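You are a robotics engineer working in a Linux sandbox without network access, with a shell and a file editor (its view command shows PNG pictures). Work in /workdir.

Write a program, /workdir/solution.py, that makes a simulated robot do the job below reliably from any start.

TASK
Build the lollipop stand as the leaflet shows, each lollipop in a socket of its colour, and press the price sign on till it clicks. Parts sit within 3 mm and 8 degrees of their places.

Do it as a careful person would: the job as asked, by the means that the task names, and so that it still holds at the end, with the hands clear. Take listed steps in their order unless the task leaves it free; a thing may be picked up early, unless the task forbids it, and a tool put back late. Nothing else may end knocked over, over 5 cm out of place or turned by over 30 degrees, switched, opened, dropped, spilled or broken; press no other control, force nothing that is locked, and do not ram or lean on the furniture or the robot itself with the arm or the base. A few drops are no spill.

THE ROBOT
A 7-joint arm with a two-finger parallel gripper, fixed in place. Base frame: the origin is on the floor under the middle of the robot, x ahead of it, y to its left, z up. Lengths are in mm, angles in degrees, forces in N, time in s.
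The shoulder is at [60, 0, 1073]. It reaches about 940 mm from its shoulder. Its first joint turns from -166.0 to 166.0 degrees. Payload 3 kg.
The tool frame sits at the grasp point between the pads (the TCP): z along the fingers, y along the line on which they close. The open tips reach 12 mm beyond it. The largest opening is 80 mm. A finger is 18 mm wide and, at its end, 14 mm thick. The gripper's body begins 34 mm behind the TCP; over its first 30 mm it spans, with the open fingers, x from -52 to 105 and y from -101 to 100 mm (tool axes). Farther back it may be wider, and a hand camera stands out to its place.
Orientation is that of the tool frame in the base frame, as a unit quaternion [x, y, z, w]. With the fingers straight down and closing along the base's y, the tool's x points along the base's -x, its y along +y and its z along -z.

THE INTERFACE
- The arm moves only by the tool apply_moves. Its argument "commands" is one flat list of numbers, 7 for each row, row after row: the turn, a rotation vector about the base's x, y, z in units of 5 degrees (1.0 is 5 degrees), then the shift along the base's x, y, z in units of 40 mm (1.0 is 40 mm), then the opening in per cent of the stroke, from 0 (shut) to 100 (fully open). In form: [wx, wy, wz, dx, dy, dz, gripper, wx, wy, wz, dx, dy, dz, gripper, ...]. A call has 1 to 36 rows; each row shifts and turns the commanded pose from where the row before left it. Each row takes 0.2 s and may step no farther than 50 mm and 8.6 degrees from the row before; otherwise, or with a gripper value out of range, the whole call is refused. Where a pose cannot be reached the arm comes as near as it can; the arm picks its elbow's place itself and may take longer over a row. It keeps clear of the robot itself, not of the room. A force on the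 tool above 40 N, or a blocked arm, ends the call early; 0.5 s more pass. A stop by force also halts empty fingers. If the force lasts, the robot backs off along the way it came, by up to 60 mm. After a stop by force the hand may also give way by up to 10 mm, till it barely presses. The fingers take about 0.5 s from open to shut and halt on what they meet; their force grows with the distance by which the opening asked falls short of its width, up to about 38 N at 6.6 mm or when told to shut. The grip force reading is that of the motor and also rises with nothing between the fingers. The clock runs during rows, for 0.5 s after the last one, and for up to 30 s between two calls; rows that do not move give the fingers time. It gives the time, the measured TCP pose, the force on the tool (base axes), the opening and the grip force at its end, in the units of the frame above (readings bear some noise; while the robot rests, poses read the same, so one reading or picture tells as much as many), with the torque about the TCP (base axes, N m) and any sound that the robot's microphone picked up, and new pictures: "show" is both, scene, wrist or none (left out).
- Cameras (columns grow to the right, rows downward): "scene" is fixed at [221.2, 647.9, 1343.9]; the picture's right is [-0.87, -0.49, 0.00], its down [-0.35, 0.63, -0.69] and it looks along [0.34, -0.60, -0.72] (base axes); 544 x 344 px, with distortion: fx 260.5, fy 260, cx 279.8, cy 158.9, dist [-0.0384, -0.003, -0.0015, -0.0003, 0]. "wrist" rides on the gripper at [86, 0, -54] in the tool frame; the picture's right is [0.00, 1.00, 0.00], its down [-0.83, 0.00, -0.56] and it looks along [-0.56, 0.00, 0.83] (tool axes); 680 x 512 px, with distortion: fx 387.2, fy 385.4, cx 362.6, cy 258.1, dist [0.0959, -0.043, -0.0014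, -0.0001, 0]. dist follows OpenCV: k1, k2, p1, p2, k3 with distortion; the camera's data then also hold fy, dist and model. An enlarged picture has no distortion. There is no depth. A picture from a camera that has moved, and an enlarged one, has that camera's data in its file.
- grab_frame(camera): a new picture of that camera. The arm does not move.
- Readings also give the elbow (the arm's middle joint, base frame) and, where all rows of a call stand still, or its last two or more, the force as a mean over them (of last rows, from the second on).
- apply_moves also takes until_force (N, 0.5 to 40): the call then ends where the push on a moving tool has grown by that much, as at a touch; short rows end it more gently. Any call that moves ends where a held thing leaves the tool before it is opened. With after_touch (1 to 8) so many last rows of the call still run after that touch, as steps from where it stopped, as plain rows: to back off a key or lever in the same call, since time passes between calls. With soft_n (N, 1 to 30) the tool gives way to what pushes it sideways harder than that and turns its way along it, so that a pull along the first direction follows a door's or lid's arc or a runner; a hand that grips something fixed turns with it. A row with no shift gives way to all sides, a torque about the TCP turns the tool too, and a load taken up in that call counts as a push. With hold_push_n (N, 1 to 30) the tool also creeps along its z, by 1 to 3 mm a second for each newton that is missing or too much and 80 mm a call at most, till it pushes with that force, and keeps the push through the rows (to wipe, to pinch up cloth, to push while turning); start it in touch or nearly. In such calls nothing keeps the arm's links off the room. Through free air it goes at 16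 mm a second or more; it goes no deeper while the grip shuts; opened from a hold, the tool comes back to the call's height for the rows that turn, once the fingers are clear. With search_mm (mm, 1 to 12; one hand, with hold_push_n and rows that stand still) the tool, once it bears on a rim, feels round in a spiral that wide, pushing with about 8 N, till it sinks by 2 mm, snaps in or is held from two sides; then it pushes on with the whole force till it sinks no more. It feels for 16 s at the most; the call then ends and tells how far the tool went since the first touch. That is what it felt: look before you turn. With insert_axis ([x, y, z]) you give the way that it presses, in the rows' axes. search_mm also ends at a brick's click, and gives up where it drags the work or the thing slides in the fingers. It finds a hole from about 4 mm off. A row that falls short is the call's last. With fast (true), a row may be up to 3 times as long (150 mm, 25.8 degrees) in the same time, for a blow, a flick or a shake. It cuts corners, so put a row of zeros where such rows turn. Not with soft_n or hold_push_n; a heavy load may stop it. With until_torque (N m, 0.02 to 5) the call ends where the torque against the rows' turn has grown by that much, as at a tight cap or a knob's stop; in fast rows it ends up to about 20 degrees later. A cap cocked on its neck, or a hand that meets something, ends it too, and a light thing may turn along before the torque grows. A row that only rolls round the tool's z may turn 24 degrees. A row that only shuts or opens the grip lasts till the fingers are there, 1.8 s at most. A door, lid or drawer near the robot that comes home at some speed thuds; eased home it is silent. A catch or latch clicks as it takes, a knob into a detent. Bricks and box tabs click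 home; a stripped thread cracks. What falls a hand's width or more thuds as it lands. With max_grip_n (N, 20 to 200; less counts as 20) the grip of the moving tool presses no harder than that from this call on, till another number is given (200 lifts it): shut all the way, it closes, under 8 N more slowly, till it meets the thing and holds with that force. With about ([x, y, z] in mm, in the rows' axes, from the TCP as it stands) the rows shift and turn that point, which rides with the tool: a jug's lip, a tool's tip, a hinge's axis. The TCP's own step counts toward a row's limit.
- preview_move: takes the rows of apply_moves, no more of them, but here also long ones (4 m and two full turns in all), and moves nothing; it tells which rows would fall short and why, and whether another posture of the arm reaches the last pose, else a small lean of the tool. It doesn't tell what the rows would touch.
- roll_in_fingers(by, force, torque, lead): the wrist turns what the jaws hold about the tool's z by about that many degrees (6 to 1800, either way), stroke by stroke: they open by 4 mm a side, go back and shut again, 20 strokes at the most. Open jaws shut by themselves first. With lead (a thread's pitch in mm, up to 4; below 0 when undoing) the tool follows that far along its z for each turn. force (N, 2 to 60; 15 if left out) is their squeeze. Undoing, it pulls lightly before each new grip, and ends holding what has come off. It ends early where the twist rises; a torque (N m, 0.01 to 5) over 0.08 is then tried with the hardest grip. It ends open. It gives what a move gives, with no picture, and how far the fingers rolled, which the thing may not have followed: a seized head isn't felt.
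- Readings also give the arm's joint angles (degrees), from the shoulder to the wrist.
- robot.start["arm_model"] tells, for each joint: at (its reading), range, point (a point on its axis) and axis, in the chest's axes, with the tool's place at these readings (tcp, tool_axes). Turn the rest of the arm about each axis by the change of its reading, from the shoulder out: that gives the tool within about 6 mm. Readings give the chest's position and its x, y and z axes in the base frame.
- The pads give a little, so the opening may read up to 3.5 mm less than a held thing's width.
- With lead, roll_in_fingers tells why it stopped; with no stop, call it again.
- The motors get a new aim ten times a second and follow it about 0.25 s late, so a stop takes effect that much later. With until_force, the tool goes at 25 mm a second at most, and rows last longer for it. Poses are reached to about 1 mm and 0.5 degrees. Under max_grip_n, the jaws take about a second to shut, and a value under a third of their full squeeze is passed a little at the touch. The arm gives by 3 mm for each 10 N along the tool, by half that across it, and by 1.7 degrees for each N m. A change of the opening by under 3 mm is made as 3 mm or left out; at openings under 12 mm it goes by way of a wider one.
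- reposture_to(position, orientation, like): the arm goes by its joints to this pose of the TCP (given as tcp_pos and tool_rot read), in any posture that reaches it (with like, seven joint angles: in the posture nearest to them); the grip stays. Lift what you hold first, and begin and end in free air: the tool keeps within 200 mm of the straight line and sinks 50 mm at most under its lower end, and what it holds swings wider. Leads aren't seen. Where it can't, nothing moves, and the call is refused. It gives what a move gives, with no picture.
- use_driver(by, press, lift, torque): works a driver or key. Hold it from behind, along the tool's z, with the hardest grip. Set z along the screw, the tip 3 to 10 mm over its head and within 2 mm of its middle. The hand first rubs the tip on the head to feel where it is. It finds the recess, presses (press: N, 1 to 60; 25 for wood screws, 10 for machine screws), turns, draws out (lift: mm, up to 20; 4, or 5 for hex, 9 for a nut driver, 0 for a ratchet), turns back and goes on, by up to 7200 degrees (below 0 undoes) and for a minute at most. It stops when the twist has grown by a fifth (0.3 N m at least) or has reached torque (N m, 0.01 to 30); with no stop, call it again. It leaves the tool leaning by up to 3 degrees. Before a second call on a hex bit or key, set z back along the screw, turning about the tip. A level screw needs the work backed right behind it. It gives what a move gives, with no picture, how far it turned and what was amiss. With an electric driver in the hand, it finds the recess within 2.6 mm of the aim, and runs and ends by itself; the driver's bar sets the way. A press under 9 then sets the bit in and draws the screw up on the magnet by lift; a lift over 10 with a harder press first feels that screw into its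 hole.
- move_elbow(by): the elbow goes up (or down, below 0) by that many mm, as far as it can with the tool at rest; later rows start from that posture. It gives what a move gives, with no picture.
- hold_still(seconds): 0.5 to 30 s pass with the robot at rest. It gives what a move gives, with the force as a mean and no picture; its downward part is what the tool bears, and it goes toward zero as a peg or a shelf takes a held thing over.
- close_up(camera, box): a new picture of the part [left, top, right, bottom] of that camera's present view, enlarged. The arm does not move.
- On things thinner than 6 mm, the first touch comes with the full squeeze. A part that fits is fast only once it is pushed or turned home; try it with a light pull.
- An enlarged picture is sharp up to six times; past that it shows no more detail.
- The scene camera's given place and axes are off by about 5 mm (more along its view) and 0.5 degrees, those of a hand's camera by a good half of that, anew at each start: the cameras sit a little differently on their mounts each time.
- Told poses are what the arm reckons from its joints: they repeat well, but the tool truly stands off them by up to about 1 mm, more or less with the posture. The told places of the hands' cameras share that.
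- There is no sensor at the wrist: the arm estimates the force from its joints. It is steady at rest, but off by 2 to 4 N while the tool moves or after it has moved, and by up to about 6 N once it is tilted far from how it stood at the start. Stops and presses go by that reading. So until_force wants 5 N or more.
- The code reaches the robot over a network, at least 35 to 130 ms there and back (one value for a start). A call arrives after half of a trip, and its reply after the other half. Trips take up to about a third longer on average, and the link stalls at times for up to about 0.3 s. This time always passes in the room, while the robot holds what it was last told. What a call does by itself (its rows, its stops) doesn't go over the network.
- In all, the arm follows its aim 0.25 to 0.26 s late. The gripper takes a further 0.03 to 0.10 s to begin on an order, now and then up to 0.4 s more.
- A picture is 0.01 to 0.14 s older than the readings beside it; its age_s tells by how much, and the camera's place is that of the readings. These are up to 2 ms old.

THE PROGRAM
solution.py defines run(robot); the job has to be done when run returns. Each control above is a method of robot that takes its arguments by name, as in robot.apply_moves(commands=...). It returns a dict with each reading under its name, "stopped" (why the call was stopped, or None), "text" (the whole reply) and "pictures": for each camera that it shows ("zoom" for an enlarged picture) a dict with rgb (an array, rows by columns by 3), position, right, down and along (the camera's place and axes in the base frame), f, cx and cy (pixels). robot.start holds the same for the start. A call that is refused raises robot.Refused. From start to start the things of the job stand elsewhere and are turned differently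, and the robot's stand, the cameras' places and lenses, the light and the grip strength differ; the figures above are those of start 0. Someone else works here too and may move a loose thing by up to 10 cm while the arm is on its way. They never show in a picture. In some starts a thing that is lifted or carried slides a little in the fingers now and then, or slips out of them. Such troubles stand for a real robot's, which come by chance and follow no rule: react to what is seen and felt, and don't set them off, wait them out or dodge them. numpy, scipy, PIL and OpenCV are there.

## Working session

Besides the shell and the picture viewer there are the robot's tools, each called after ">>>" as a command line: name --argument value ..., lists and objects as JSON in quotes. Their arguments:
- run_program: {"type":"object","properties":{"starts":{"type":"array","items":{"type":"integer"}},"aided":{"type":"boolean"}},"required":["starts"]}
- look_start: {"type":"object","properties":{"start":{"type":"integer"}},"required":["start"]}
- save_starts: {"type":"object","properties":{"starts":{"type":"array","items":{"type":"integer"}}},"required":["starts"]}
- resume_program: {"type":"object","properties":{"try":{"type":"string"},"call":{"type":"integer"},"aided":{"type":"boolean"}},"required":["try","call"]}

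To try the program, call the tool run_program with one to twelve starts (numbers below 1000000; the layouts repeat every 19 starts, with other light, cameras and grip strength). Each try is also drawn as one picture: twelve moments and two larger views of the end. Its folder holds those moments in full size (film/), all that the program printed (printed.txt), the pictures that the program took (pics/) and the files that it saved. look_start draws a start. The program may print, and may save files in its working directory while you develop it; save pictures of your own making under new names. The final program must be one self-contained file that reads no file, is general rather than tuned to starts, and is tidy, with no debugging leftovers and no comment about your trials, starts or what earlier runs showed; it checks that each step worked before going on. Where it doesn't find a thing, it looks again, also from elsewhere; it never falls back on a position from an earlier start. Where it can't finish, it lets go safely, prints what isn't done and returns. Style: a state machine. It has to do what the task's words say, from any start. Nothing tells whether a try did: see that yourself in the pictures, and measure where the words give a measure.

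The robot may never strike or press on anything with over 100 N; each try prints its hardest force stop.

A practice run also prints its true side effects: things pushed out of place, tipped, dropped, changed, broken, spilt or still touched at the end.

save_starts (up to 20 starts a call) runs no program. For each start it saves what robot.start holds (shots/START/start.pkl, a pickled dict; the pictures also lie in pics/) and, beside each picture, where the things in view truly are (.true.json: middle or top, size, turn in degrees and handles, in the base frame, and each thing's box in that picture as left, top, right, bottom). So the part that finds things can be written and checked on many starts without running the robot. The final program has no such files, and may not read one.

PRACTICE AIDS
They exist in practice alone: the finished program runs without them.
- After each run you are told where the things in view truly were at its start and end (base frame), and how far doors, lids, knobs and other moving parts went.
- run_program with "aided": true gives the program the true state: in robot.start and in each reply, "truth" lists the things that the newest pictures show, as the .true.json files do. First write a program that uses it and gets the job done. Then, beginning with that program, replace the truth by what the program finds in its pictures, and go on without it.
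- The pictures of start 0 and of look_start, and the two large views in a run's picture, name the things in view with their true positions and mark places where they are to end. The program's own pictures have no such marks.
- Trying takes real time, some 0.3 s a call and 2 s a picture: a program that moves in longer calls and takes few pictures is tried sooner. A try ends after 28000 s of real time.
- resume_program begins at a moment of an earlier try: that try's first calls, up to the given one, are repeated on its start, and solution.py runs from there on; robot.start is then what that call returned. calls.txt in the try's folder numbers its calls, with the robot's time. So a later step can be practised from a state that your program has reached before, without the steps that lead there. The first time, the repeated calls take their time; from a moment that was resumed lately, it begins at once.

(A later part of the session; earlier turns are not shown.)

View /workdir/tmp/a.png

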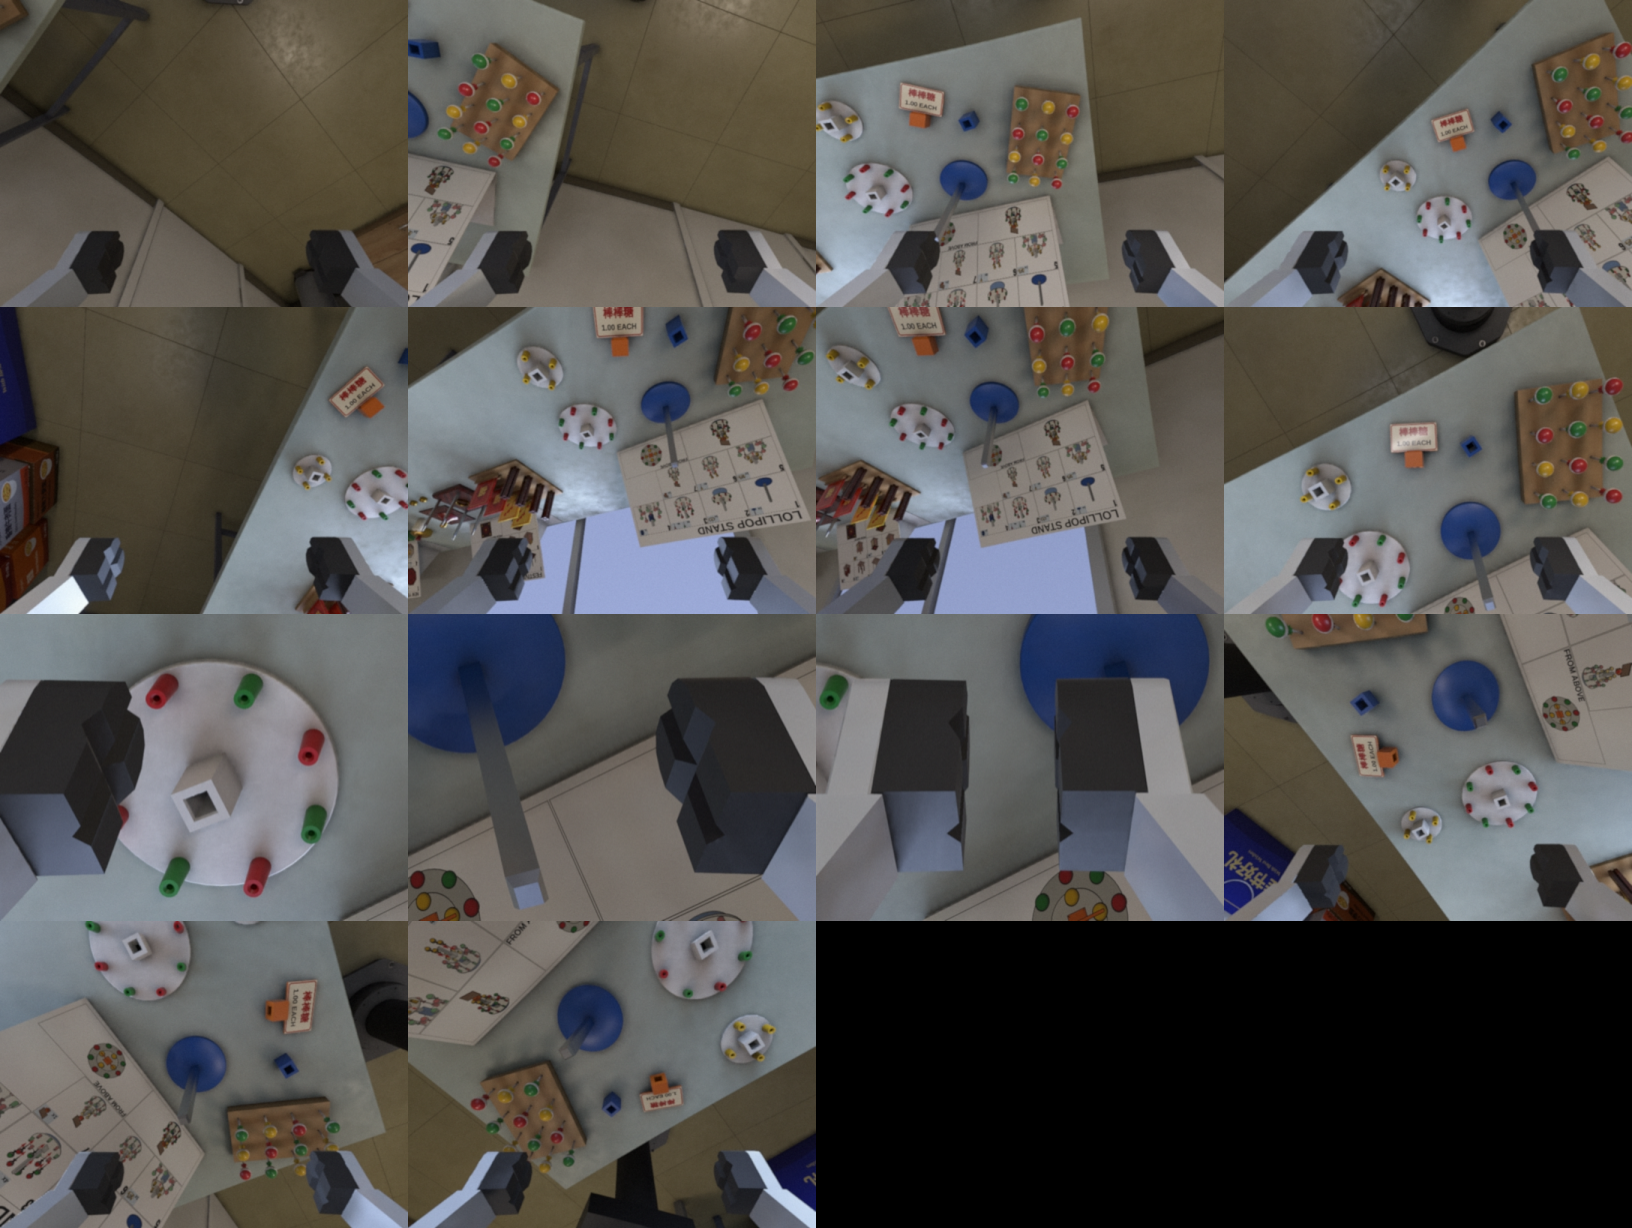

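>>> run_program --starts '[1,2,3,4,5,6,7,8,9]' --aided true

```text
start 1: the program ran to its end; ended at 34 s after 28 calls; force stops 0; side effects: none; picture: runs/013_start1/film.png
truly, at the start (base frame, mm): lollipop stand foot middle [679.0, 372.0, 843.0], turned -73.0 degrees; large socket wheel middle [851.0, 195.0, 757.0], turned 143.0 degrees; square spacer middle [403.0, 261.0, 762.0], turned -40.0 degrees; small socket wheel middle [795.0, 19.0, 757.0], turned -2.0 degrees; strawberry lollipop middle [483.0, 440.0, 790.0], turned 153.0 degrees; apple lollipop middle [474.0, 313.0, 790.0], turned 153.0 degrees; strawberry lollipop middle [463.0, 515.0, 790.0], turned 153.0 degrees; apple lollipop middle [456.0, 388.0, 790.0], turned 153.0 degrees; strawberry lollipop middle [383.0, 361.0, 790.0], turned 153.0 degrees; apple lollipop middle [554.0, 468.0, 790.0], turned 153.0 degrees; strawberry lollipop middle [502.0, 367.0, 790.0], turned 153.0 degrees; apple lollipop middle [436.0, 466.0, 790.0], turned 153.0 degrees; mango lollipop middle [427.0, 337.0, 790.0], turned 153.0 degrees; mango lollipop middle [509.0, 491.0, 790.0], turned 153.0 degrees; mango lollipop middle [410.0, 412.0, 790.0], turned 153.0 degrees; mango lollipop middle [529.0, 416.0, 790.0], turned 153.0 degrees
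truly, at the end (base frame, mm): lollipop stand foot middle [679.0, 372.0, 843.0], turned -73.0 degrees; large socket wheel middle [851.0, 195.0, 757.0], turned 143.0 degrees; square spacer middle [403.0, 261.0, 762.0], turned -40.0 degrees; small socket wheel middle [795.0, 19.0, 757.0], turned -2.0 degrees; strawberry lollipop middle [483.0, 440.0, 790.0], turned 153.0 degrees; apple lollipop middle [474.0, 313.0, 790.0], turned 153.0 degrees; strawberry lollipop middle [463.0, 515.0, 790.0], turned 153.0 degrees; apple lollipop middle [456.0, 388.0, 790.0], turned 153.0 degrees; strawberry lollipop middle [383.0, 361.0, 790.0], turned 153.0 degrees; apple lollipop middle [554.0, 468.0, 790.0], turned 153.0 degrees; strawberry lollipop middle [502.0, 367.0, 790.0], turned 153.0 degrees; apple lollipop middle [436.0, 466.0, 790.0], turned 153.0 degrees; mango lollipop middle [427.0, 337.0, 790.0], turned 153.0 degrees; mango lollipop middle [509.0, 491.0, 790.0], turned 153.0 degrees; mango lollipop middle [410.0, 412.0, 790.0], turned 153.0 degrees; mango lollipop middle [529.0, 416.0, 790.0], turned 153.0 degrees
ok 34.3

start 2: the program ran to its end; ended at 32 s after 28 calls; force stops 0; side effects: none; picture: runs/013_start2/film.png
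truly, at the start (base frame, mm): lollipop stand foot middle [630.0, 333.0, 843.0], turned -5.0 degrees; large socket wheel middle [841.0, 165.0, 757.0], turned -130.0 degrees; square spacer middle [718.0, 243.0, 762.0], turned 177.0 degrees; small socket wheel middle [725.0, -27.0, 757.0], turned 129.0 degrees; strawberry lollipop middle [522.0, 514.0, 790.0], turned 139.0 degrees; apple lollipop middle [484.0, 392.0, 790.0], turned 139.0 degrees; strawberry lollipop middle [521.0, 592.0, 790.0], turned 139.0 degrees; apple lollipop middle [484.0, 470.0, 790.0], turned 139.0 degrees; strawberry lollipop middle [407.0, 460.0, 790.0], turned 139.0 degrees; apple lollipop middle [598.0, 524.0, 790.0], turned 139.0 degrees; strawberry lollipop middle [524.0, 438.0, 790.0], turned 139.0 degrees; apple lollipop middle [483.0, 550.0, 790.0], turned 139.0 degrees; mango lollipop middle [444.0, 427.0, 790.0], turned 139.0 degrees; mango lollipop middle [560.0, 557.0, 790.0], turned 139.0 degrees; mango lollipop middle [445.0, 504.0, 790.0], turned 139.0 degrees; mango lollipop middle [562.0, 480.0, 790.0], turned 139.0 degrees
truly, at the end (base frame, mm): lollipop stand foot middle [630.0, 333.0, 843.0], turned -5.0 degrees; large socket wheel middle [841.0, 165.0, 757.0], turned -130.0 degrees; square spacer middle [718.0, 243.0, 762.0], turned 177.0 degrees; small socket wheel middle [725.0, -27.0, 757.0], turned 129.0 degrees; strawberry lollipop middle [522.0, 514.0, 790.0], turned 139.0 degrees; apple lollipop middle [484.0, 392.0, 790.0], turned 139.0 degrees; strawberry lollipop middle [521.0, 592.0, 790.0], turned 139.0 degrees; apple lollipop middle [484.0, 470.0, 790.0], turned 139.0 degrees; strawberry lollipop middle [407.0, 460.0, 790.0], turned 139.0 degrees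; apple lollipop middle [598.0, 524.0, 790.0], turned 139.0 degrees; strawberry lollipop middle [524.0, 438.0, 790.0], turned 139.0 degrees; apple lollipop middle [483.0, 550.0, 790.0], turned 139.0 degrees; mango lollipop middle [444.0, 427.0, 790.0], turned 139.0 degrees; mango lollipop middle [560.0, 557.0, 790.0], turned 139.0 degrees; mango lollipop middle [445.0, 504.0, 790.0], turned 139.0 degrees; mango lollipop middle [562.0, 480.0, 790.0], turned 139.0 degrees
ok 32.1

start 3: the program ran to its end; ended at 34 s after 28 calls; force stops 0; side effects: none; picture: runs/013_start3/film.png
truly, at the start (base frame, mm): lollipop stand foot middle [630.0, 313.0, 843.0], turned 53.0 degrees; large socket wheel middle [709.0, 132.0, 757.0], turned 51.0 degrees; square spacer middle [504.0, 284.0, 762.0], turned 129.0 degrees; small socket wheel middle [770.0, -72.0, 757.0], turned 15.0 degrees; strawberry lollipop middle [497.0, 443.0, 790.0], turned 138.0 degrees; apple lollipop middle [455.0, 323.0, 790.0], turned 138.0 degrees; strawberry lollipop middle [498.0, 521.0, 790.0], turned 138.0 degrees; apple lollipop middle [458.0, 400.0, 790.0], turned 138.0 degrees; strawberry lollipop middle [380.0, 393.0, 790.0], turned 138.0 degrees; apple lollipop middle [573.0, 451.0, 790.0], turned 138.0 degrees; strawberry lollipop middle [497.0, 367.0, 790.0], turned 138.0 degrees; apple lollipop middle [459.0, 480.0, 790.0], turned 138.0 degrees; mango lollipop middle [417.0, 358.0, 790.0], turned 138.0 degrees; mango lollipop middle [536.0, 486.0, 790.0], turned 138.0 degrees; mango lollipop middle [420.0, 436.0, 790.0], turned 138.0 degrees; mango lollipop middle [536.0, 408.0, 790.0], turned 138.0 degrees
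truly, at the end (base frame, mm): lollipop stand foot middle [630.0, 313.0, 843.0], turned 53.0 degrees; large socket wheel middle [709.0, 132.0, 757.0], turned 51.0 degrees; square spacer middle [504.0, 284.0, 762.0], turned 129.0 degrees; small socket wheel middle [770.0, -72.0, 757.0], turned 15.0 degrees; strawberry lollipop middle [497.0, 443.0, 790.0], turned 138.0 degrees; apple lollipop middle [455.0, 323.0, 790.0], turned 138.0 degrees; strawberry lollipop middle [498.0, 521.0, 790.0], turned 138.0 degrees; apple lollipop middle [458.0, 400.0, 790.0], turned 138.0 degrees; strawberry lollipop middle [380.0, 393.0, 790.0], turned 138.0 degrees; apple lollipop middle [573.0, 451.0, 790.0], turned 138.0 degrees; strawberry lollipop middle [497.0, 367.0, 790.0], turned 138.0 degrees; apple lollipop middle [459.0, 480.0, 790.0], turned 138.0 degrees; mango lollipop middle [417.0, 358.0, 790.0], turned 138.0 degrees; mango lollipop middle [536.0, 486.0, 790.0], turned 138.0 degrees; mango lollipop middle [420.0, 436.0, 790.0], turned 138.0 degrees; mango lollipop middle [536.0, 408.0, 790.0], turned 138.0 degrees
ok 33.4

start 4: the program ran to its end; ended at 31 s after 28 calls; force stops 0; side effects: none; picture: runs/013_start4/film.png
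truly, at the start (base frame, mm): lollipop stand foot middle [441.0, 345.0, 843.0], turned 58.0 degrees; large socket wheel middle [617.0, 460.0, 757.0], turned 84.0 degrees; square spacer middle [322.0, 400.0, 762.0], turned 70.0 degrees; small socket wheel middle [724.0, 251.0, 757.0], turned 10.0 degrees; strawberry lollipop middle [267.0, 680.0, 790.0], turned 146.0 degrees; apple lollipop middle [243.0, 554.0, 790.0], turned 146.0 degrees; strawberry lollipop middle [256.0, 756.0, 790.0], turned 146.0 degrees; apple lollipop middle [234.0, 631.0, 790.0], turned 146.0 degrees; strawberry lollipop middle [159.0, 612.0, 790.0], turned 146.0 degrees; apple lollipop middle [340.0, 698.0, 790.0], turned 146.0 degrees; strawberry lollipop middle [277.0, 604.0, 790.0], turned 146.0 degrees; apple lollipop middle [223.0, 710.0, 790.0], turned 146.0 degrees; mango lollipop middle [200.0, 583.0, 790.0], turned 146.0 degrees; mango lollipop middle [299.0, 727.0, 790.0], turned 146.0 degrees; mango lollipop middle [191.0, 660.0, 790.0], turned 146.0 degrees; mango lollipop middle [310.0, 650.0, 790.0], turned 146.0 degrees
truly, at the end (base frame, mm): lollipop stand foot middle [441.0, 345.0, 843.0], turned 58.0 degrees; large socket wheel middle [617.0, 460.0, 757.0], turned 84.0 degrees; square spacer middle [322.0, 400.0, 762.0], turned 70.0 degrees; small socket wheel middle [724.0, 251.0, 757.0], turned 10.0 degrees; strawberry lollipop middle [267.0, 680.0, 790.0], turned 146.0 degrees; apple lollipop middle [243.0, 554.0, 790.0], turned 146.0 degrees; strawberry lollipop middle [256.0, 756.0, 790.0], turned 146.0 degrees; apple lollipop middle [234.0, 631.0, 790.0], turned 146.0 degrees; strawberry lollipop middle [159.0, 612.0, 790.0], turned 146.0 degrees; apple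 lollipop middle [340.0, 698.0, 790.0], turned 146.0 degrees; strawberry lollipop middle [277.0, 604.0, 790.0], turned 146.0 degrees; apple lollipop middle [223.0, 710.0, 790.0], turned 146.0 degrees; mango lollipop middle [200.0, 583.0, 790.0], turned 146.0 degrees; mango lollipop middle [299.0, 727.0, 790.0], turned 146.0 degrees; mango lollipop middle [191.0, 660.0, 790.0], turned 146.0 degrees; mango lollipop middle [310.0, 650.0, 790.0], turned 146.0 degrees
ok 31.1

start 5: the program ran to its end; ended at 31 s after 28 calls; force stops 0; side effects: none; picture: runs/013_start5/film.png
truly, at the start (base frame, mm): lollipop stand foot middle [727.0, 307.0, 843.0], turned 122.0 degrees; large socket wheel middle [902.0, 83.0, 757.0], turned -57.0 degrees; square spacer middle [721.0, 24.0, 762.0], turned 41.0 degrees; small socket wheel middle [842.0, -113.0, 757.0], turned 167.0 degrees; strawberry lollipop middle [567.0, 395.0, 790.0], turned 141.0 degrees; apple lollipop middle [533.0, 272.0, 790.0], turned 141.0 degrees; strawberry lollipop middle [563.0, 472.0, 790.0], turned 141.0 degrees; apple lollipop middle [531.0, 349.0, 790.0], turned 141.0 degrees; strawberry lollipop middle [454.0, 337.0, 790.0], turned 141.0 degrees; apple lollipop middle [642.0, 407.0, 790.0], turned 141.0 degrees; strawberry lollipop middle [571.0, 319.0, 790.0], turned 141.0 degrees; apple lollipop middle [527.0, 429.0, 790.0], turned 141.0 degrees; mango lollipop middle [492.0, 305.0, 790.0], turned 141.0 degrees; mango lollipop middle [603.0, 440.0, 790.0], turned 141.0 degrees; mango lollipop middle [490.0, 382.0, 790.0], turned 141.0 degrees; mango lollipop middle [608.0, 362.0, 790.0], turned 141.0 degrees
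truly, at the end (base frame, mm): lollipop stand foot middle [727.0, 307.0, 843.0], turned 122.0 degrees; large socket wheel middle [902.0, 83.0, 757.0], turned -57.0 degrees; square spacer middle [721.0, 24.0, 762.0], turned 41.0 degrees; small socket wheel middle [842.0, -113.0, 757.0], turned 167.0 degrees; strawberry lollipop middle [567.0, 395.0, 790.0], turned 141.0 degrees; apple lollipop middle [533.0, 272.0, 790.0], turned 141.0 degrees; strawberry lollipop middle [563.0, 472.0, 790.0], turned 141.0 degrees; apple lollipop middle [531.0, 349.0, 790.0], turned 141.0 degrees; strawberry lollipop middle [454.0, 337.0, 790.0], turned 141.0 degrees; apple lollipop middle [642.0, 407.0, 790.0], turned 141.0 degrees; strawberry lollipop middle [571.0, 319.0, 790.0], turned 141.0 degrees; apple lollipop middle [527.0, 429.0, 790.0], turned 141.0 degrees; mango lollipop middle [492.0, 305.0, 790.0], turned 141.0 degrees; mango lollipop middle [603.0, 440.0, 790.0], turned 141.0 degrees; mango lollipop middle [490.0, 382.0, 790.0], turned 141.0 degrees; mango lollipop middle [608.0, 362.0, 790.0], turned 141.0 degrees
ok 30.6

start 6: the program ran to its end; ended at 35 s after 28 calls; force stops 0; side effects: none; picture: runs/013_start6/film.png
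truly, at the start (base frame, mm): lollipop stand foot middle [357.0, 641.0, 843.0], turned 85.0 degrees; large socket wheel middle [591.0, 697.0, 757.0], turned -30.0 degrees; square spacer middle [339.0, 782.0, 762.0], turned 156.0 degrees; small socket wheel middle [757.0, 522.0, 757.0], turned 171.0 degrees; strawberry lollipop middle [194.0, 668.0, 790.0], turned 179.0 degrees; apple lollipop middle [243.0, 550.0, 790.0], turned 179.0 degrees; strawberry lollipop middle [143.0, 726.0, 790.0], turned 179.0 degrees; apple lollipop middle [193.0, 609.0, 790.0], turned 179.0 degrees; strawberry lollipop middle [141.0, 552.0, 790.0], turned 179.0 degrees; apple lollipop middle [245.0, 724.0, 790.0], turned 179.0 degrees; strawberry lollipop middle [244.0, 611.0, 790.0], turned 179.0 degrees; apple lollipop middle [141.0, 670.0, 790.0], turned 179.0 degrees; mango lollipop middle [191.0, 551.0, 790.0], turned 179.0 degrees; mango lollipop middle [195.0, 725.0, 790.0], turned 179.0 degrees; mango lollipop middle [141.0, 610.0, 790.0], turned 179.0 degrees; mango lollipop middle [246.0, 667.0, 790.0], turned 179.0 degrees
truly, at the end (base frame, mm): lollipop stand foot middle [357.0, 641.0, 843.0], turned 85.0 degrees; large socket wheel middle [591.0, 697.0, 757.0], turned -30.0 degrees; square spacer middle [339.0, 782.0, 762.0], turned 156.0 degrees; small socket wheel middle [757.0, 522.0, 757.0], turned 171.0 degrees; strawberry lollipop middle [194.0, 668.0, 790.0], turned 179.0 degrees; apple lollipop middle [243.0, 550.0, 790.0], turned 179.0 degrees; strawberry lollipop middle [143.0, 726.0, 790.0], turned 179.0 degrees; apple lollipop middle [193.0, 609.0, 790.0], turned 179.0 degrees; strawberry lollipop middle [141.0, 552.0, 790.0], turned 179.0 degrees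; apple lollipop middle [245.0, 724.0, 790.0], turned 179.0 degrees; strawberry lollipop middle [244.0, 611.0, 790.0], turned 179.0 degrees; apple lollipop middle [141.0, 670.0, 790.0], turned 179.0 degrees; mango lollipop middle [191.0, 551.0, 790.0], turned 179.0 degrees; mango lollipop middle [195.0, 725.0, 790.0], turned 179.0 degrees; mango lollipop middle [141.0, 610.0, 790.0], turned 179.0 degrees; mango lollipop middle [246.0, 667.0, 790.0], turned 179.0 degrees
ok 34.8

start 7: the program ran to its end; ended at 34 s after 28 calls; force stops 0; side effects: none; picture: runs/013_start7/film.png
truly, at the start (base frame, mm): lollipop stand foot middle [393.0, 705.0, 843.0], turned 14.0 degrees; large socket wheel middle [593.0, 672.0, 757.0], turned -8.0 degrees; square spacer middle [500.0, 514.0, 762.0], turned 84.0 degrees; small socket wheel middle [721.0, 484.0, 757.0], turned 2.0 degrees; strawberry lollipop middle [147.0, 618.0, 790.0], turned -174.0 degrees; apple lollipop middle [209.0, 507.0, 790.0], turned -174.0 degrees; strawberry lollipop middle [90.0, 671.0, 790.0], turned -174.0 degrees; apple lollipop middle [153.0, 560.0, 790.0], turned -174.0 degrees; strawberry lollipop middle [107.0, 498.0, 790.0], turned -174.0 degrees; apple lollipop middle [192.0, 680.0, 790.0], turned -174.0 degrees; strawberry lollipop middle [204.0, 567.0, 790.0], turned -174.0 degrees; apple lollipop middle [95.0, 615.0, 790.0], turned -174.0 degrees; mango lollipop middle [157.0, 502.0, 790.0], turned -174.0 degrees; mango lollipop middle [142.0, 676.0, 790.0], turned -174.0 degrees; mango lollipop middle [101.0, 556.0, 790.0], turned -174.0 degrees; mango lollipop middle [199.0, 624.0, 790.0], turned -174.0 degrees
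truly, at the end (base frame, mm): lollipop stand foot middle [393.0, 705.0, 843.0], turned 14.0 degrees; large socket wheel middle [593.0, 672.0, 757.0], turned -8.0 degrees; square spacer middle [500.0, 514.0, 762.0], turned 84.0 degrees; small socket wheel middle [721.0, 484.0, 757.0], turned 2.0 degrees; strawberry lollipop middle [147.0, 618.0, 790.0], turned -174.0 degrees; apple lollipop middle [209.0, 507.0, 790.0], turned -174.0 degrees; strawberry lollipop middle [90.0, 671.0, 790.0], turned -174.0 degrees; apple lollipop middle [153.0, 560.0, 790.0], turned -174.0 degrees; strawberry lollipop middle [107.0, 498.0, 790.0], turned -174.0 degrees; apple lollipop middle [192.0, 680.0, 790.0], turned -174.0 degrees; strawberry lollipop middle [204.0, 567.0, 790.0], turned -174.0 degrees; apple lollipop middle [95.0, 615.0, 790.0], turned -174.0 degrees; mango lollipop middle [157.0, 502.0, 790.0], turned -174.0 degrees; mango lollipop middle [142.0, 676.0, 790.0], turned -174.0 degrees; mango lollipop middle [101.0, 556.0, 790.0], turned -174.0 degrees; mango lollipop middle [199.0, 624.0, 790.0], turned -174.0 degrees
ok 34.0

start 8: the program ran to its end; ended at 33 s after 28 calls; force stops 0; side effects: none; picture: runs/013_start8/film.png
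truly, at the start (base frame, mm): lollipop stand foot middle [652.0, 341.0, 843.0], turned -98.0 degrees; large socket wheel middle [910.0, 161.0, 757.0], turned -107.0 degrees; square spacer middle [552.0, 197.0, 762.0], turned 118.0 degrees; small socket wheel middle [751.0, 5.0, 757.0], turned -124.0 degrees; strawberry lollipop middle [473.0, 444.0, 790.0], turned 148.0 degrees; apple lollipop middle [453.0, 318.0, 790.0], turned 148.0 degrees; strawberry lollipop middle [459.0, 520.0, 790.0], turned 148.0 degrees; apple lollipop middle [442.0, 394.0, 790.0], turned 148.0 degrees; strawberry lollipop middle [367.0, 373.0, 790.0], turned 148.0 degrees; apple lollipop middle [546.0, 465.0, 790.0], turned 148.0 degrees; strawberry lollipop middle [486.0, 369.0, 790.0], turned 148.0 degrees; apple lollipop middle [429.0, 473.0, 790.0], turned 148.0 degrees; mango lollipop middle [409.0, 346.0, 790.0], turned 148.0 degrees; mango lollipop middle [504.0, 493.0, 790.0], turned 148.0 degrees; mango lollipop middle [398.0, 422.0, 790.0], turned 148.0 degrees; mango lollipop middle [517.0, 416.0, 790.0], turned 148.0 degrees
truly, at the end (base frame, mm): lollipop stand foot middle [652.0, 341.0, 843.0], turned -98.0 degrees; large socket wheel middle [910.0, 161.0, 757.0], turned -107.0 degrees; square spacer middle [552.0, 197.0, 762.0], turned 118.0 degrees; small socket wheel middle [751.0, 5.0, 757.0], turned -124.0 degrees; strawberry lollipop middle [473.0, 444.0, 790.0], turned 148.0 degrees; apple lollipop middle [453.0, 318.0, 790.0], turned 148.0 degrees; strawberry lollipop middle [459.0, 520.0, 790.0], turned 148.0 degrees; apple lollipop middle [442.0, 394.0, 790.0], turned 148.0 degrees; strawberry lollipop middle [367.0, 373.0, 790.0], turned 148.0 degrees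; apple lollipop middle [546.0, 465.0, 790.0], turned 148.0 degrees; strawberry lollipop middle [486.0, 369.0, 790.0], turned 148.0 degrees; apple lollipop middle [429.0, 473.0, 790.0], turned 148.0 degrees; mango lollipop middle [409.0, 346.0, 790.0], turned 148.0 degrees; mango lollipop middle [504.0, 493.0, 790.0], turned 148.0 degrees; mango lollipop middle [398.0, 422.0, 790.0], turned 148.0 degrees; mango lollipop middle [517.0, 416.0, 790.0], turned 148.0 degrees
ok 32.7

start 9: the program ran to its end; ended at 31 s after 28 calls; force stops 0; side effects: none; picture: runs/013_start9/film.png
truly, at the start (base frame, mm): lollipop stand foot middle [619.0, 128.0, 843.0], turned 145.0 degrees; large socket wheel middle [889.0, -15.0, 757.0], turned -134.0 degrees; square spacer middle [744.0, 32.0, 762.0], turned -117.0 degrees; small socket wheel middle [799.0, -173.0, 757.0], turned 170.0 degrees; strawberry lollipop middle [538.0, 317.0, 790.0], turned 131.0 degrees; apple lollipop middle [483.0, 201.0, 790.0], turned 131.0 degrees; strawberry lollipop middle [547.0, 394.0, 790.0], turned 131.0 degrees; apple lollipop middle [494.0, 278.0, 790.0], turned 131.0 degrees; strawberry lollipop middle [416.0, 279.0, 790.0], turned 131.0 degrees; apple lollipop middle [614.0, 316.0, 790.0], turned 131.0 degrees; strawberry lollipop middle [529.0, 241.0, 790.0], turned 131.0 degrees; apple lollipop middle [504.0, 358.0, 790.0], turned 131.0 degrees; mango lollipop middle [449.0, 241.0, 790.0], turned 131.0 degrees; mango lollipop middle [581.0, 355.0, 790.0], turned 131.0 degrees; mango lollipop middle [460.0, 318.0, 790.0], turned 131.0 degrees; mango lollipop middle [572.0, 278.0, 790.0], turned 131.0 degrees
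truly, at the end (base frame, mm): lollipop stand foot middle [619.0, 128.0, 843.0], turned 145.0 degrees; large socket wheel middle [889.0, -15.0, 757.0], turned -134.0 degrees; square spacer middle [744.0, 32.0, 762.0], turned -117.0 degrees; small socket wheel middle [799.0, -173.0, 757.0], turned 170.0 degrees; strawberry lollipop middle [538.0, 317.0, 790.0], turned 131.0 degrees; apple lollipop middle [483.0, 201.0, 790.0], turned 131.0 degrees; strawberry lollipop middle [547.0, 394.0, 790.0], turned 131.0 degrees; apple lollipop middle [494.0, 278.0, 790.0], turned 131.0 degrees; strawberry lollipop middle [416.0, 279.0, 790.0], turned 131.0 degrees; apple lollipop middle [614.0, 316.0, 790.0], turned 131.0 degrees; strawberry lollipop middle [529.0, 241.0, 790.0], turned 131.0 degrees; apple lollipop middle [504.0, 358.0, 790.0], turned 131.0 degrees; mango lollipop middle [449.0, 241.0, 790.0], turned 131.0 degrees; mango lollipop middle [581.0, 355.0, 790.0], turned 131.0 degrees; mango lollipop middle [460.0, 318.0, 790.0], turned 131.0 degrees; mango lollipop middle [572.0, 278.0, 790.0], turned 131.0 degrees
ok 31.0
```

>>> run_program --starts '[10,11,12,13,14,15,16,17,18]' --aided true

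```text
start 10: the program ran to its end; ended at 33 s after 28 calls; force stops 0; side effects: none; picture: runs/014_start10/film.png
truly, at the start (base frame, mm): lollipop stand foot middle [591.0, 446.0, 843.0], turned 130.0 degrees; large socket wheel middle [845.0, 368.0, 757.0], turned 79.0 degrees; square spacer middle [839.0, 203.0, 762.0], turned 155.0 degrees; small socket wheel middle [722.0, 223.0, 757.0], turned 77.0 degrees; strawberry lollipop middle [383.0, 487.0, 790.0], turned 179.0 degrees; apple lollipop middle [431.0, 369.0, 790.0], turned 179.0 degrees; strawberry lollipop middle [332.0, 546.0, 790.0], turned 179.0 degrees; apple lollipop middle [382.0, 429.0, 790.0], turned 179.0 degrees; strawberry lollipop middle [329.0, 372.0, 790.0], turned 179.0 degrees; apple lollipop middle [435.0, 543.0, 790.0], turned 179.0 degrees; strawberry lollipop middle [433.0, 430.0, 790.0], turned 179.0 degrees; apple lollipop middle [330.0, 490.0, 790.0], turned 179.0 degrees; mango lollipop middle [379.0, 370.0, 790.0], turned 179.0 degrees; mango lollipop middle [384.0, 545.0, 790.0], turned 179.0 degrees; mango lollipop middle [330.0, 430.0, 790.0], turned 179.0 degrees; mango lollipop middle [435.0, 486.0, 790.0], turned 179.0 degrees
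truly, at the end (base frame, mm): lollipop stand foot middle [591.0, 446.0, 843.0], turned 130.0 degrees; large socket wheel middle [845.0, 368.0, 757.0], turned 79.0 degrees; square spacer middle [839.0, 203.0, 762.0], turned 155.0 degrees; small socket wheel middle [722.0, 223.0, 757.0], turned 77.0 degrees; strawberry lollipop middle [383.0, 487.0, 790.0], turned 179.0 degrees; apple lollipop middle [431.0, 369.0, 790.0], turned 179.0 degrees; strawberry lollipop middle [332.0, 546.0, 790.0], turned 179.0 degrees; apple lollipop middle [382.0, 429.0, 790.0], turned 179.0 degrees; strawberry lollipop middle [329.0, 372.0, 790.0], turned 179.0 degrees; apple lollipop middle [435.0, 543.0, 790.0], turned 179.0 degrees; strawberry lollipop middle [433.0, 430.0, 790.0], turned 179.0 degrees; apple lollipop middle [330.0, 490.0, 790.0], turned 179.0 degrees; mango lollipop middle [379.0, 370.0, 790.0], turned 179.0 degrees; mango lollipop middle [384.0, 545.0, 790.0], turned 179.0 degrees; mango lollipop middle [330.0, 430.0, 790.0], turned 179.0 degrees; mango lollipop middle [435.0, 486.0, 790.0], turned 179.0 degrees
ok 33.1

start 11: the program ran to its end; ended at 32 s after 28 calls; force stops 0; side effects: none; picture: runs/014_start11/film.png
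truly, at the start (base frame, mm): lollipop stand foot middle [379.0, 516.0, 843.0], turned -141.0 degrees; large socket wheel middle [637.0, 570.0, 757.0], turned 34.0 degrees; square spacer middle [499.0, 396.0, 762.0], turned 137.0 degrees; small socket wheel middle [639.0, 341.0, 757.0], turned -48.0 degrees; strawberry lollipop middle [176.0, 638.0, 790.0], turned 170.0 degrees; apple lollipop middle [206.0, 514.0, 790.0], turned 170.0 degrees; strawberry lollipop middle [135.0, 704.0, 790.0], turned 170.0 degrees; apple lollipop middle [166.0, 581.0, 790.0], turned 170.0 degrees; strawberry lollipop middle [105.0, 533.0, 790.0], turned 170.0 degrees; apple lollipop middle [236.0, 686.0, 790.0], turned 170.0 degrees; strawberry lollipop middle [217.0, 574.0, 790.0], turned 170.0 degrees; apple lollipop middle [124.0, 649.0, 790.0], turned 170.0 degrees; mango lollipop middle [154.0, 523.0, 790.0], turned 170.0 degrees; mango lollipop middle [186.0, 695.0, 790.0], turned 170.0 degrees; mango lollipop middle [115.0, 590.0, 790.0], turned 170.0 degrees; mango lollipop middle [228.0, 629.0, 790.0], turned 170.0 degrees
truly, at the end (base frame, mm): lollipop stand foot middle [379.0, 516.0, 843.0], turned -141.0 degrees; large socket wheel middle [637.0, 570.0, 757.0], turned 34.0 degrees; square spacer middle [499.0, 396.0, 762.0], turned 137.0 degrees; small socket wheel middle [639.0, 341.0, 757.0], turned -48.0 degrees; strawberry lollipop middle [176.0, 638.0, 790.0], turned 170.0 degrees; apple lollipop middle [206.0, 514.0, 790.0], turned 170.0 degrees; strawberry lollipop middle [135.0, 704.0, 790.0], turned 170.0 degrees; apple lollipop middle [166.0, 581.0, 790.0], turned 170.0 degrees; strawberry lollipop middle [105.0, 533.0, 790.0], turned 170.0 degrees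; apple lollipop middle [236.0, 686.0, 790.0], turned 170.0 degrees; strawberry lollipop middle [217.0, 574.0, 790.0], turned 170.0 degrees; apple lollipop middle [124.0, 649.0, 790.0], turned 170.0 degrees; mango lollipop middle [154.0, 523.0, 790.0], turned 170.0 degrees; mango lollipop middle [186.0, 695.0, 790.0], turned 170.0 degrees; mango lollipop middle [115.0, 590.0, 790.0], turned 170.0 degrees; mango lollipop middle [228.0, 629.0, 790.0], turned 170.0 degrees
ok 31.7

start 12: the program ran to its end; ended at 34 s after 28 calls; force stops 0; side effects: none; picture: runs/014_start12/film.png
truly, at the start (base frame, mm): lollipop stand foot middle [282.0, 649.0, 843.0], turned -76.0 degrees; large socket wheel middle [505.0, 653.0, 757.0], turned 6.0 degrees; square spacer middle [375.0, 540.0, 762.0], turned -19.0 degrees; small socket wheel middle [588.0, 446.0, 757.0], turned 24.0 degrees; strawberry lollipop middle [89.0, 488.0, 790.0], turned 179.0 degrees; apple lollipop middle [138.0, 371.0, 790.0], turned 179.0 degrees; strawberry lollipop middle [37.0, 546.0, 790.0], turned 180.0 degrees; apple lollipop middle [88.0, 430.0, 790.0], turned 180.0 degrees; strawberry lollipop middle [36.0, 373.0, 790.0], turned 179.0 degrees; apple lollipop middle [140.0, 545.0, 790.0], turned 179.0 degrees; strawberry lollipop middle [139.0, 431.0, 790.0], turned 179.0 degrees; apple lollipop middle [36.0, 490.0, 790.0], turned 179.0 degrees; mango lollipop middle [86.0, 371.0, 790.0], turned 179.0 degrees; mango lollipop middle [89.0, 546.0, 790.0], turned 180.0 degrees; mango lollipop middle [36.0, 431.0, 790.0], turned 179.0 degrees; mango lollipop middle [141.0, 488.0, 790.0], turned 179.0 degrees
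truly, at the end (base frame, mm): lollipop stand foot middle [282.0, 649.0, 843.0], turned -76.0 degrees; large socket wheel middle [505.0, 653.0, 757.0], turned 6.0 degrees; square spacer middle [375.0, 540.0, 762.0], turned -19.0 degrees; small socket wheel middle [588.0, 446.0, 757.0], turned 24.0 degrees; strawberry lollipop middle [89.0, 488.0, 790.0], turned 179.0 degrees; apple lollipop middle [138.0, 371.0, 790.0], turned 179.0 degrees; strawberry lollipop middle [37.0, 546.0, 790.0], turned 180.0 degrees; apple lollipop middle [88.0, 430.0, 790.0], turned 180.0 degrees; strawberry lollipop middle [36.0, 373.0, 790.0], turned 179.0 degrees; apple lollipop middle [140.0, 545.0, 790.0], turned 179.0 degrees; strawberry lollipop middle [139.0, 431.0, 790.0], turned 179.0 degrees; apple lollipop middle [36.0, 490.0, 790.0], turned 179.0 degrees; mango lollipop middle [86.0, 371.0, 790.0], turned 179.0 degrees; mango lollipop middle [89.0, 546.0, 790.0], turned 180.0 degrees; mango lollipop middle [36.0, 431.0, 790.0], turned 179.0 degrees; mango lollipop middle [141.0, 488.0, 790.0], turned 179.0 degrees
ok 33.7

start 13: the program ran to its end; ended at 36 s after 28 calls; force stops 0; side effects: none; picture: runs/014_start13/film.png
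truly, at the start (base frame, mm): lollipop stand foot middle [619.0, 548.0, 843.0], turned -111.0 degrees; large socket wheel middle [825.0, 449.0, 757.0], turned 16.0 degrees; square spacer middle [708.0, 285.0, 762.0], turned -44.0 degrees; small socket wheel middle [831.0, 244.0, 757.0], turned -86.0 degrees; strawberry lollipop middle [418.0, 505.0, 790.0], turned 174.0 degrees; apple lollipop middle [456.0, 383.0, 790.0], turned 174.0 degrees; apple lollipop middle [412.0, 447.0, 790.0], turned 174.0 degrees; strawberry lollipop middle [354.0, 395.0, 790.0], turned 174.0 degrees; apple lollipop middle [475.0, 556.0, 790.0], turned 174.0 degrees; strawberry lollipop middle [463.0, 443.0, 790.0], turned 174.0 degrees; apple lollipop middle [366.0, 512.0, 790.0], turned 174.0 degrees; mango lollipop middle [404.0, 389.0, 790.0], turned 174.0 degrees; mango lollipop middle [360.0, 453.0, 790.0], turned 174.0 degrees; mango lollipop middle [470.0, 499.0, 790.0], turned 174.0 degrees; price sign middle [621.0, 380.0, 752.0], turned 72.0 degrees
truly, at the end (base frame, mm): lollipop stand foot middle [619.0, 548.0, 843.0], turned -111.0 degrees; large socket wheel middle [825.0, 449.0, 757.0], turned 16.0 degrees; square spacer middle [708.0, 285.0, 762.0], turned -44.0 degrees; small socket wheel middle [831.0, 244.0, 757.0], turned -86.0 degrees; strawberry lollipop middle [418.0, 505.0, 790.0], turned 174.0 degrees; apple lollipop middle [456.0, 383.0, 790.0], turned 174.0 degrees; strawberry lollipop middle [373.0, 568.0, 790.0], turned 174.0 degrees; apple lollipop middle [412.0, 447.0, 790.0], turned 174.0 degrees; strawberry lollipop middle [354.0, 395.0, 790.0], turned 174.0 degrees; apple lollipop middle [475.0, 556.0, 790.0], turned 174.0 degrees; strawberry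 lollipop middle [463.0, 443.0, 790.0], turned 174.0 degrees; apple lollipop middle [366.0, 512.0, 790.0], turned 174.0 degrees; mango lollipop middle [404.0, 389.0, 790.0], turned 174.0 degrees; mango lollipop middle [425.0, 562.0, 790.0], turned 174.0 degrees; mango lollipop middle [360.0, 453.0, 790.0], turned 174.0 degrees; mango lollipop middle [470.0, 499.0, 790.0], turned 174.0 degrees
ok 35.7

start 14: the program ran to its end; ended at 33 s after 28 calls; force stops 0; side effects: none; picture: runs/014_start14/film.png
truly, at the start (base frame, mm): lollipop stand foot middle [328.0, 450.0, 843.0], turned -132.0 degrees; large socket wheel middle [567.0, 365.0, 757.0], turned -9.0 degrees; square spacer middle [311.0, 304.0, 762.0], turned 9.0 degrees; small socket wheel middle [513.0, 181.0, 757.0], turned -39.0 degrees; strawberry lollipop middle [171.0, 654.0, 790.0], turned 155.0 degrees; apple lollipop middle [166.0, 526.0, 790.0], turned 154.0 degrees; strawberry lollipop middle [149.0, 728.0, 790.0], turned 155.0 degrees; apple lollipop middle [146.0, 601.0, 790.0], turned 155.0 degrees; strawberry lollipop middle [74.0, 571.0, 790.0], turned 155.0 degrees; apple lollipop middle [241.0, 683.0, 790.0], turned 154.0 degrees; strawberry lollipop middle [193.0, 581.0, 790.0], turned 154.0 degrees; apple lollipop middle [124.0, 678.0, 790.0], turned 155.0 degrees; mango lollipop middle [119.0, 549.0, 790.0], turned 155.0 degrees; mango lollipop middle [196.0, 706.0, 790.0], turned 155.0 degrees; mango lollipop middle [99.0, 624.0, 790.0], turned 155.0 degrees; mango lollipop middle [218.0, 631.0, 790.0], turned 155.0 degrees
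truly, at the end (base frame, mm): lollipop stand foot middle [328.0, 450.0, 843.0], turned -132.0 degrees; large socket wheel middle [567.0, 365.0, 757.0], turned -9.0 degrees; square spacer middle [311.0, 304.0, 762.0], turned 9.0 degrees; small socket wheel middle [513.0, 181.0, 757.0], turned -39.0 degrees; strawberry lollipop middle [171.0, 654.0, 790.0], turned 155.0 degrees; apple lollipop middle [166.0, 526.0, 790.0], turned 154.0 degrees; strawberry lollipop middle [149.0, 728.0, 790.0], turned 155.0 degrees; apple lollipop middle [146.0, 601.0, 790.0], turned 155.0 degrees; strawberry lollipop middle [74.0, 571.0, 790.0], turned 155.0 degrees; apple lollipop middle [241.0, 683.0, 790.0], turned 154.0 degrees; strawberry lollipop middle [193.0, 581.0, 790.0], turned 154.0 degrees; apple lollipop middle [124.0, 678.0, 790.0], turned 155.0 degrees; mango lollipop middle [119.0, 549.0, 790.0], turned 155.0 degrees; mango lollipop middle [196.0, 706.0, 790.0], turned 155.0 degrees; mango lollipop middle [99.0, 624.0, 790.0], turned 155.0 degrees; mango lollipop middle [218.0, 631.0, 790.0], turned 155.0 degrees
ok 33.0

start 15: the program ran to its end; ended at 34 s after 28 calls; force stops 0; side effects: none; picture: runs/014_start15/film.png
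truly, at the start (base frame, mm): lollipop stand foot middle [510.0, 582.0, 843.0], turned -22.0 degrees; large socket wheel middle [652.0, 391.0, 757.0], turned 147.0 degrees; square spacer middle [557.0, 265.0, 762.0], turned -88.0 degrees; small socket wheel middle [690.0, 182.0, 757.0], turned 60.0 degrees; strawberry lollipop middle [318.0, 654.0, 790.0], turned 136.0 degrees; apple lollipop middle [273.0, 534.0, 790.0], turned 136.0 degrees; strawberry lollipop middle [320.0, 732.0, 790.0], turned 136.0 degrees; apple lollipop middle [277.0, 612.0, 790.0], turned 136.0 degrees; strawberry lollipop middle [199.0, 606.0, 790.0], turned 136.0 degrees; apple lollipop middle [393.0, 660.0, 790.0], turned 136.0 degrees; strawberry lollipop middle [315.0, 578.0, 790.0], turned 136.0 degrees; apple lollipop middle [280.0, 692.0, 790.0], turned 136.0 degrees; mango lollipop middle [235.0, 570.0, 790.0], turned 136.0 degrees; mango lollipop middle [357.0, 696.0, 790.0], turned 136.0 degrees; mango lollipop middle [240.0, 648.0, 790.0], turned 136.0 degrees; mango lollipop middle [355.0, 618.0, 790.0], turned 136.0 degrees
truly, at the end (base frame, mm): lollipop stand foot middle [510.0, 582.0, 843.0], turned -22.0 degrees; large socket wheel middle [652.0, 391.0, 757.0], turned 147.0 degrees; square spacer middle [557.0, 265.0, 762.0], turned -88.0 degrees; small socket wheel middle [690.0, 182.0, 757.0], turned 60.0 degrees; strawberry lollipop middle [318.0, 654.0, 790.0], turned 136.0 degrees; apple lollipop middle [273.0, 534.0, 790.0], turned 136.0 degrees; strawberry lollipop middle [320.0, 732.0, 790.0], turned 136.0 degrees; apple lollipop middle [277.0, 612.0, 790.0], turned 136.0 degrees; strawberry lollipop middle [199.0, 606.0, 790.0], turned 136.0 degrees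; apple lollipop middle [393.0, 660.0, 790.0], turned 136.0 degrees; strawberry lollipop middle [315.0, 578.0, 790.0], turned 136.0 degrees; apple lollipop middle [280.0, 692.0, 790.0], turned 136.0 degrees; mango lollipop middle [235.0, 570.0, 790.0], turned 136.0 degrees; mango lollipop middle [357.0, 696.0, 790.0], turned 136.0 degrees; mango lollipop middle [240.0, 648.0, 790.0], turned 136.0 degrees; mango lollipop middle [355.0, 618.0, 790.0], turned 136.0 degrees
ok 33.6

start 16: the program ran to its end; ended at 33 s after 28 calls; force stops 0; side effects: none; picture: runs/014_start16/film.png
truly, at the start (base frame, mm): lollipop stand foot middle [465.0, 492.0, 843.0], turned -171.0 degrees; large socket wheel middle [741.0, 533.0, 757.0], turned -113.0 degrees; square spacer middle [540.0, 706.0, 762.0], turned -140.0 degrees; small socket wheel middle [818.0, 339.0, 757.0], turned 131.0 degrees; strawberry lollipop middle [290.0, 471.0, 790.0], turned 172.0 degrees; apple lollipop middle [324.0, 348.0, 790.0], turned 172.0 degrees; strawberry lollipop middle [246.0, 535.0, 790.0], turned 172.0 degrees; apple lollipop middle [282.0, 413.0, 790.0], turned 172.0 degrees; strawberry lollipop middle [222.0, 363.0, 790.0], turned 172.0 degrees; apple lollipop middle [347.0, 520.0, 790.0], turned 172.0 degrees; strawberry lollipop middle [332.0, 408.0, 790.0], turned 172.0 degrees; apple lollipop middle [237.0, 479.0, 790.0], turned 172.0 degrees; mango lollipop middle [272.0, 355.0, 790.0], turned 172.0 degrees; mango lollipop middle [297.0, 528.0, 790.0], turned 172.0 degrees; mango lollipop middle [230.0, 420.0, 790.0], turned 172.0 degrees; mango lollipop middle [341.0, 464.0, 790.0], turned 172.0 degrees
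truly, at the end (base frame, mm): lollipop stand foot middle [465.0, 492.0, 843.0], turned -171.0 degrees; large socket wheel middle [741.0, 533.0, 757.0], turned -113.0 degrees; square spacer middle [540.0, 706.0, 762.0], turned -140.0 degrees; small socket wheel middle [818.0, 339.0, 757.0], turned 131.0 degrees; strawberry lollipop middle [290.0, 471.0, 790.0], turned 172.0 degrees; apple lollipop middle [324.0, 348.0, 790.0], turned 172.0 degrees; strawberry lollipop middle [246.0, 535.0, 790.0], turned 172.0 degrees; apple lollipop middle [282.0, 413.0, 790.0], turned 172.0 degrees; strawberry lollipop middle [222.0, 363.0, 790.0], turned 172.0 degrees; apple lollipop middle [347.0, 520.0, 790.0], turned 172.0 degrees; strawberry lollipop middle [332.0, 408.0, 790.0], turned 172.0 degrees; apple lollipop middle [237.0, 479.0, 790.0], turned 172.0 degrees; mango lollipop middle [272.0, 355.0, 790.0], turned 172.0 degrees; mango lollipop middle [297.0, 528.0, 790.0], turned 172.0 degrees; mango lollipop middle [230.0, 420.0, 790.0], turned 172.0 degrees; mango lollipop middle [341.0, 464.0, 790.0], turned 172.0 degrees
ok 32.6

start 17: the program ran to its end; ended at 32 s after 28 calls; force stops 0; side effects: none; picture: runs/014_start17/film.png
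truly, at the start (base frame, mm): lollipop stand foot middle [674.0, -4.0, 843.0], turned 62.0 degrees; large socket wheel middle [875.0, -168.0, 757.0], turned -58.0 degrees; square spacer middle [763.0, -90.0, 762.0], turned -111.0 degrees; small socket wheel middle [749.0, -289.0, 757.0], turned 96.0 degrees; strawberry lollipop middle [607.0, 182.0, 790.0], turned 128.0 degrees; apple lollipop middle [546.0, 71.0, 790.0], turned 128.0 degrees; strawberry lollipop middle [621.0, 259.0, 790.0], turned 128.0 degrees; apple lollipop middle [561.0, 147.0, 790.0], turned 128.0 degrees; strawberry lollipop middle [483.0, 152.0, 790.0], turned 128.0 degrees; apple lollipop middle [683.0, 177.0, 790.0], turned 128.0 degrees; strawberry lollipop middle [594.0, 108.0, 790.0], turned 128.0 degrees; apple lollipop middle [576.0, 225.0, 790.0], turned 128.0 degrees; mango lollipop middle [513.0, 112.0, 790.0], turned 128.0 degrees; mango lollipop middle [653.0, 218.0, 790.0], turned 128.0 degrees; mango lollipop middle [530.0, 188.0, 790.0], turned 128.0 degrees; mango lollipop middle [639.0, 141.0, 790.0], turned 128.0 degrees
truly, at the end (base frame, mm): lollipop stand foot middle [674.0, -4.0, 843.0], turned 62.0 degrees; large socket wheel middle [875.0, -168.0, 757.0], turned -58.0 degrees; square spacer middle [763.0, -90.0, 762.0], turned -111.0 degrees; small socket wheel middle [749.0, -289.0, 757.0], turned 96.0 degrees; strawberry lollipop middle [607.0, 182.0, 790.0], turned 128.0 degrees; apple lollipop middle [546.0, 71.0, 790.0], turned 128.0 degrees; strawberry lollipop middle [621.0, 259.0, 790.0], turned 128.0 degrees; apple lollipop middle [561.0, 147.0, 790.0], turned 128.0 degrees; strawberry lollipop middle [483.0, 152.0, 790.0], turned 128.0 degrees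; apple lollipop middle [683.0, 177.0, 790.0], turned 128.0 degrees; strawberry lollipop middle [594.0, 108.0, 790.0], turned 128.0 degrees; apple lollipop middle [576.0, 225.0, 790.0], turned 128.0 degrees; mango lollipop middle [513.0, 112.0, 790.0], turned 128.0 degrees; mango lollipop middle [653.0, 218.0, 790.0], turned 128.0 degrees; mango lollipop middle [530.0, 188.0, 790.0], turned 128.0 degrees; mango lollipop middle [639.0, 141.0, 790.0], turned 128.0 degrees
ok 32.0

start 18: the program ran to its end; ended at 33 s after 28 calls; force stops 0; side effects: none; picture: runs/014_start18/film.png
truly, at the start (base frame, mm): lollipop stand foot middle [553.0, 514.0, 843.0], turned 170.0 degrees; large socket wheel middle [763.0, 537.0, 757.0], turned 90.0 degrees; square spacer middle [559.0, 671.0, 762.0], turned 99.0 degrees; small socket wheel middle [830.0, 321.0, 757.0], turned -176.0 degrees; strawberry lollipop middle [364.0, 649.0, 790.0], turned -177.0 degrees; apple lollipop middle [420.0, 534.0, 790.0], turned -177.0 degrees; apple lollipop middle [366.0, 591.0, 790.0], turned -177.0 degrees; strawberry lollipop middle [317.0, 531.0, 790.0], turned -177.0 degrees; apple lollipop middle [412.0, 708.0, 790.0], turned -177.0 degrees; strawberry lollipop middle [417.0, 595.0, 790.0], turned -177.0 degrees; apple lollipop middle [311.0, 648.0, 790.0], turned -177.0 degrees; mango lollipop middle [367.0, 532.0, 790.0], turned -177.0 degrees; mango lollipop middle [314.0, 589.0, 790.0], turned -177.0 degrees; mango lollipop middle [416.0, 651.0, 790.0], turned -177.0 degrees; price sign middle [480.0, 376.0, 752.0], turned 124.0 degrees; lollipop block middle [364.0, 620.0, 752.0], turned 3.0 degrees
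truly, at the end (base frame, mm): lollipop stand foot middle [553.0, 514.0, 843.0], turned 170.0 degrees; large socket wheel middle [763.0, 537.0, 757.0], turned 90.0 degrees; square spacer middle [559.0, 671.0, 762.0], turned 99.0 degrees; small socket wheel middle [830.0, 321.0, 757.0], turned -176.0 degrees; strawberry lollipop middle [364.0, 649.0, 790.0], turned -177.0 degrees; apple lollipop middle [420.0, 534.0, 790.0], turned -177.0 degrees; strawberry lollipop middle [309.0, 704.0, 790.0], turned -177.0 degrees; apple lollipop middle [366.0, 591.0, 790.0], turned -177.0 degrees; strawberry lollipop middle [317.0, 531.0, 790.0], turned -177.0 degrees; apple lollipop middle [412.0, 708.0, 790.0], turned -177.0 degrees; strawberry lollipop middle [417.0, 595.0, 790.0], turned -177.0 degrees; apple lollipop middle [311.0, 648.0, 790.0], turned -177.0 degrees; mango lollipop middle [367.0, 532.0, 790.0], turned -177.0 degrees; mango lollipop middle [361.0, 707.0, 790.0], turned -177.0 degrees; mango lollipop middle [314.0, 589.0, 790.0], turned -177.0 degrees; mango lollipop middle [416.0, 651.0, 790.0], turned -177.0 degrees
ok 32.8
```

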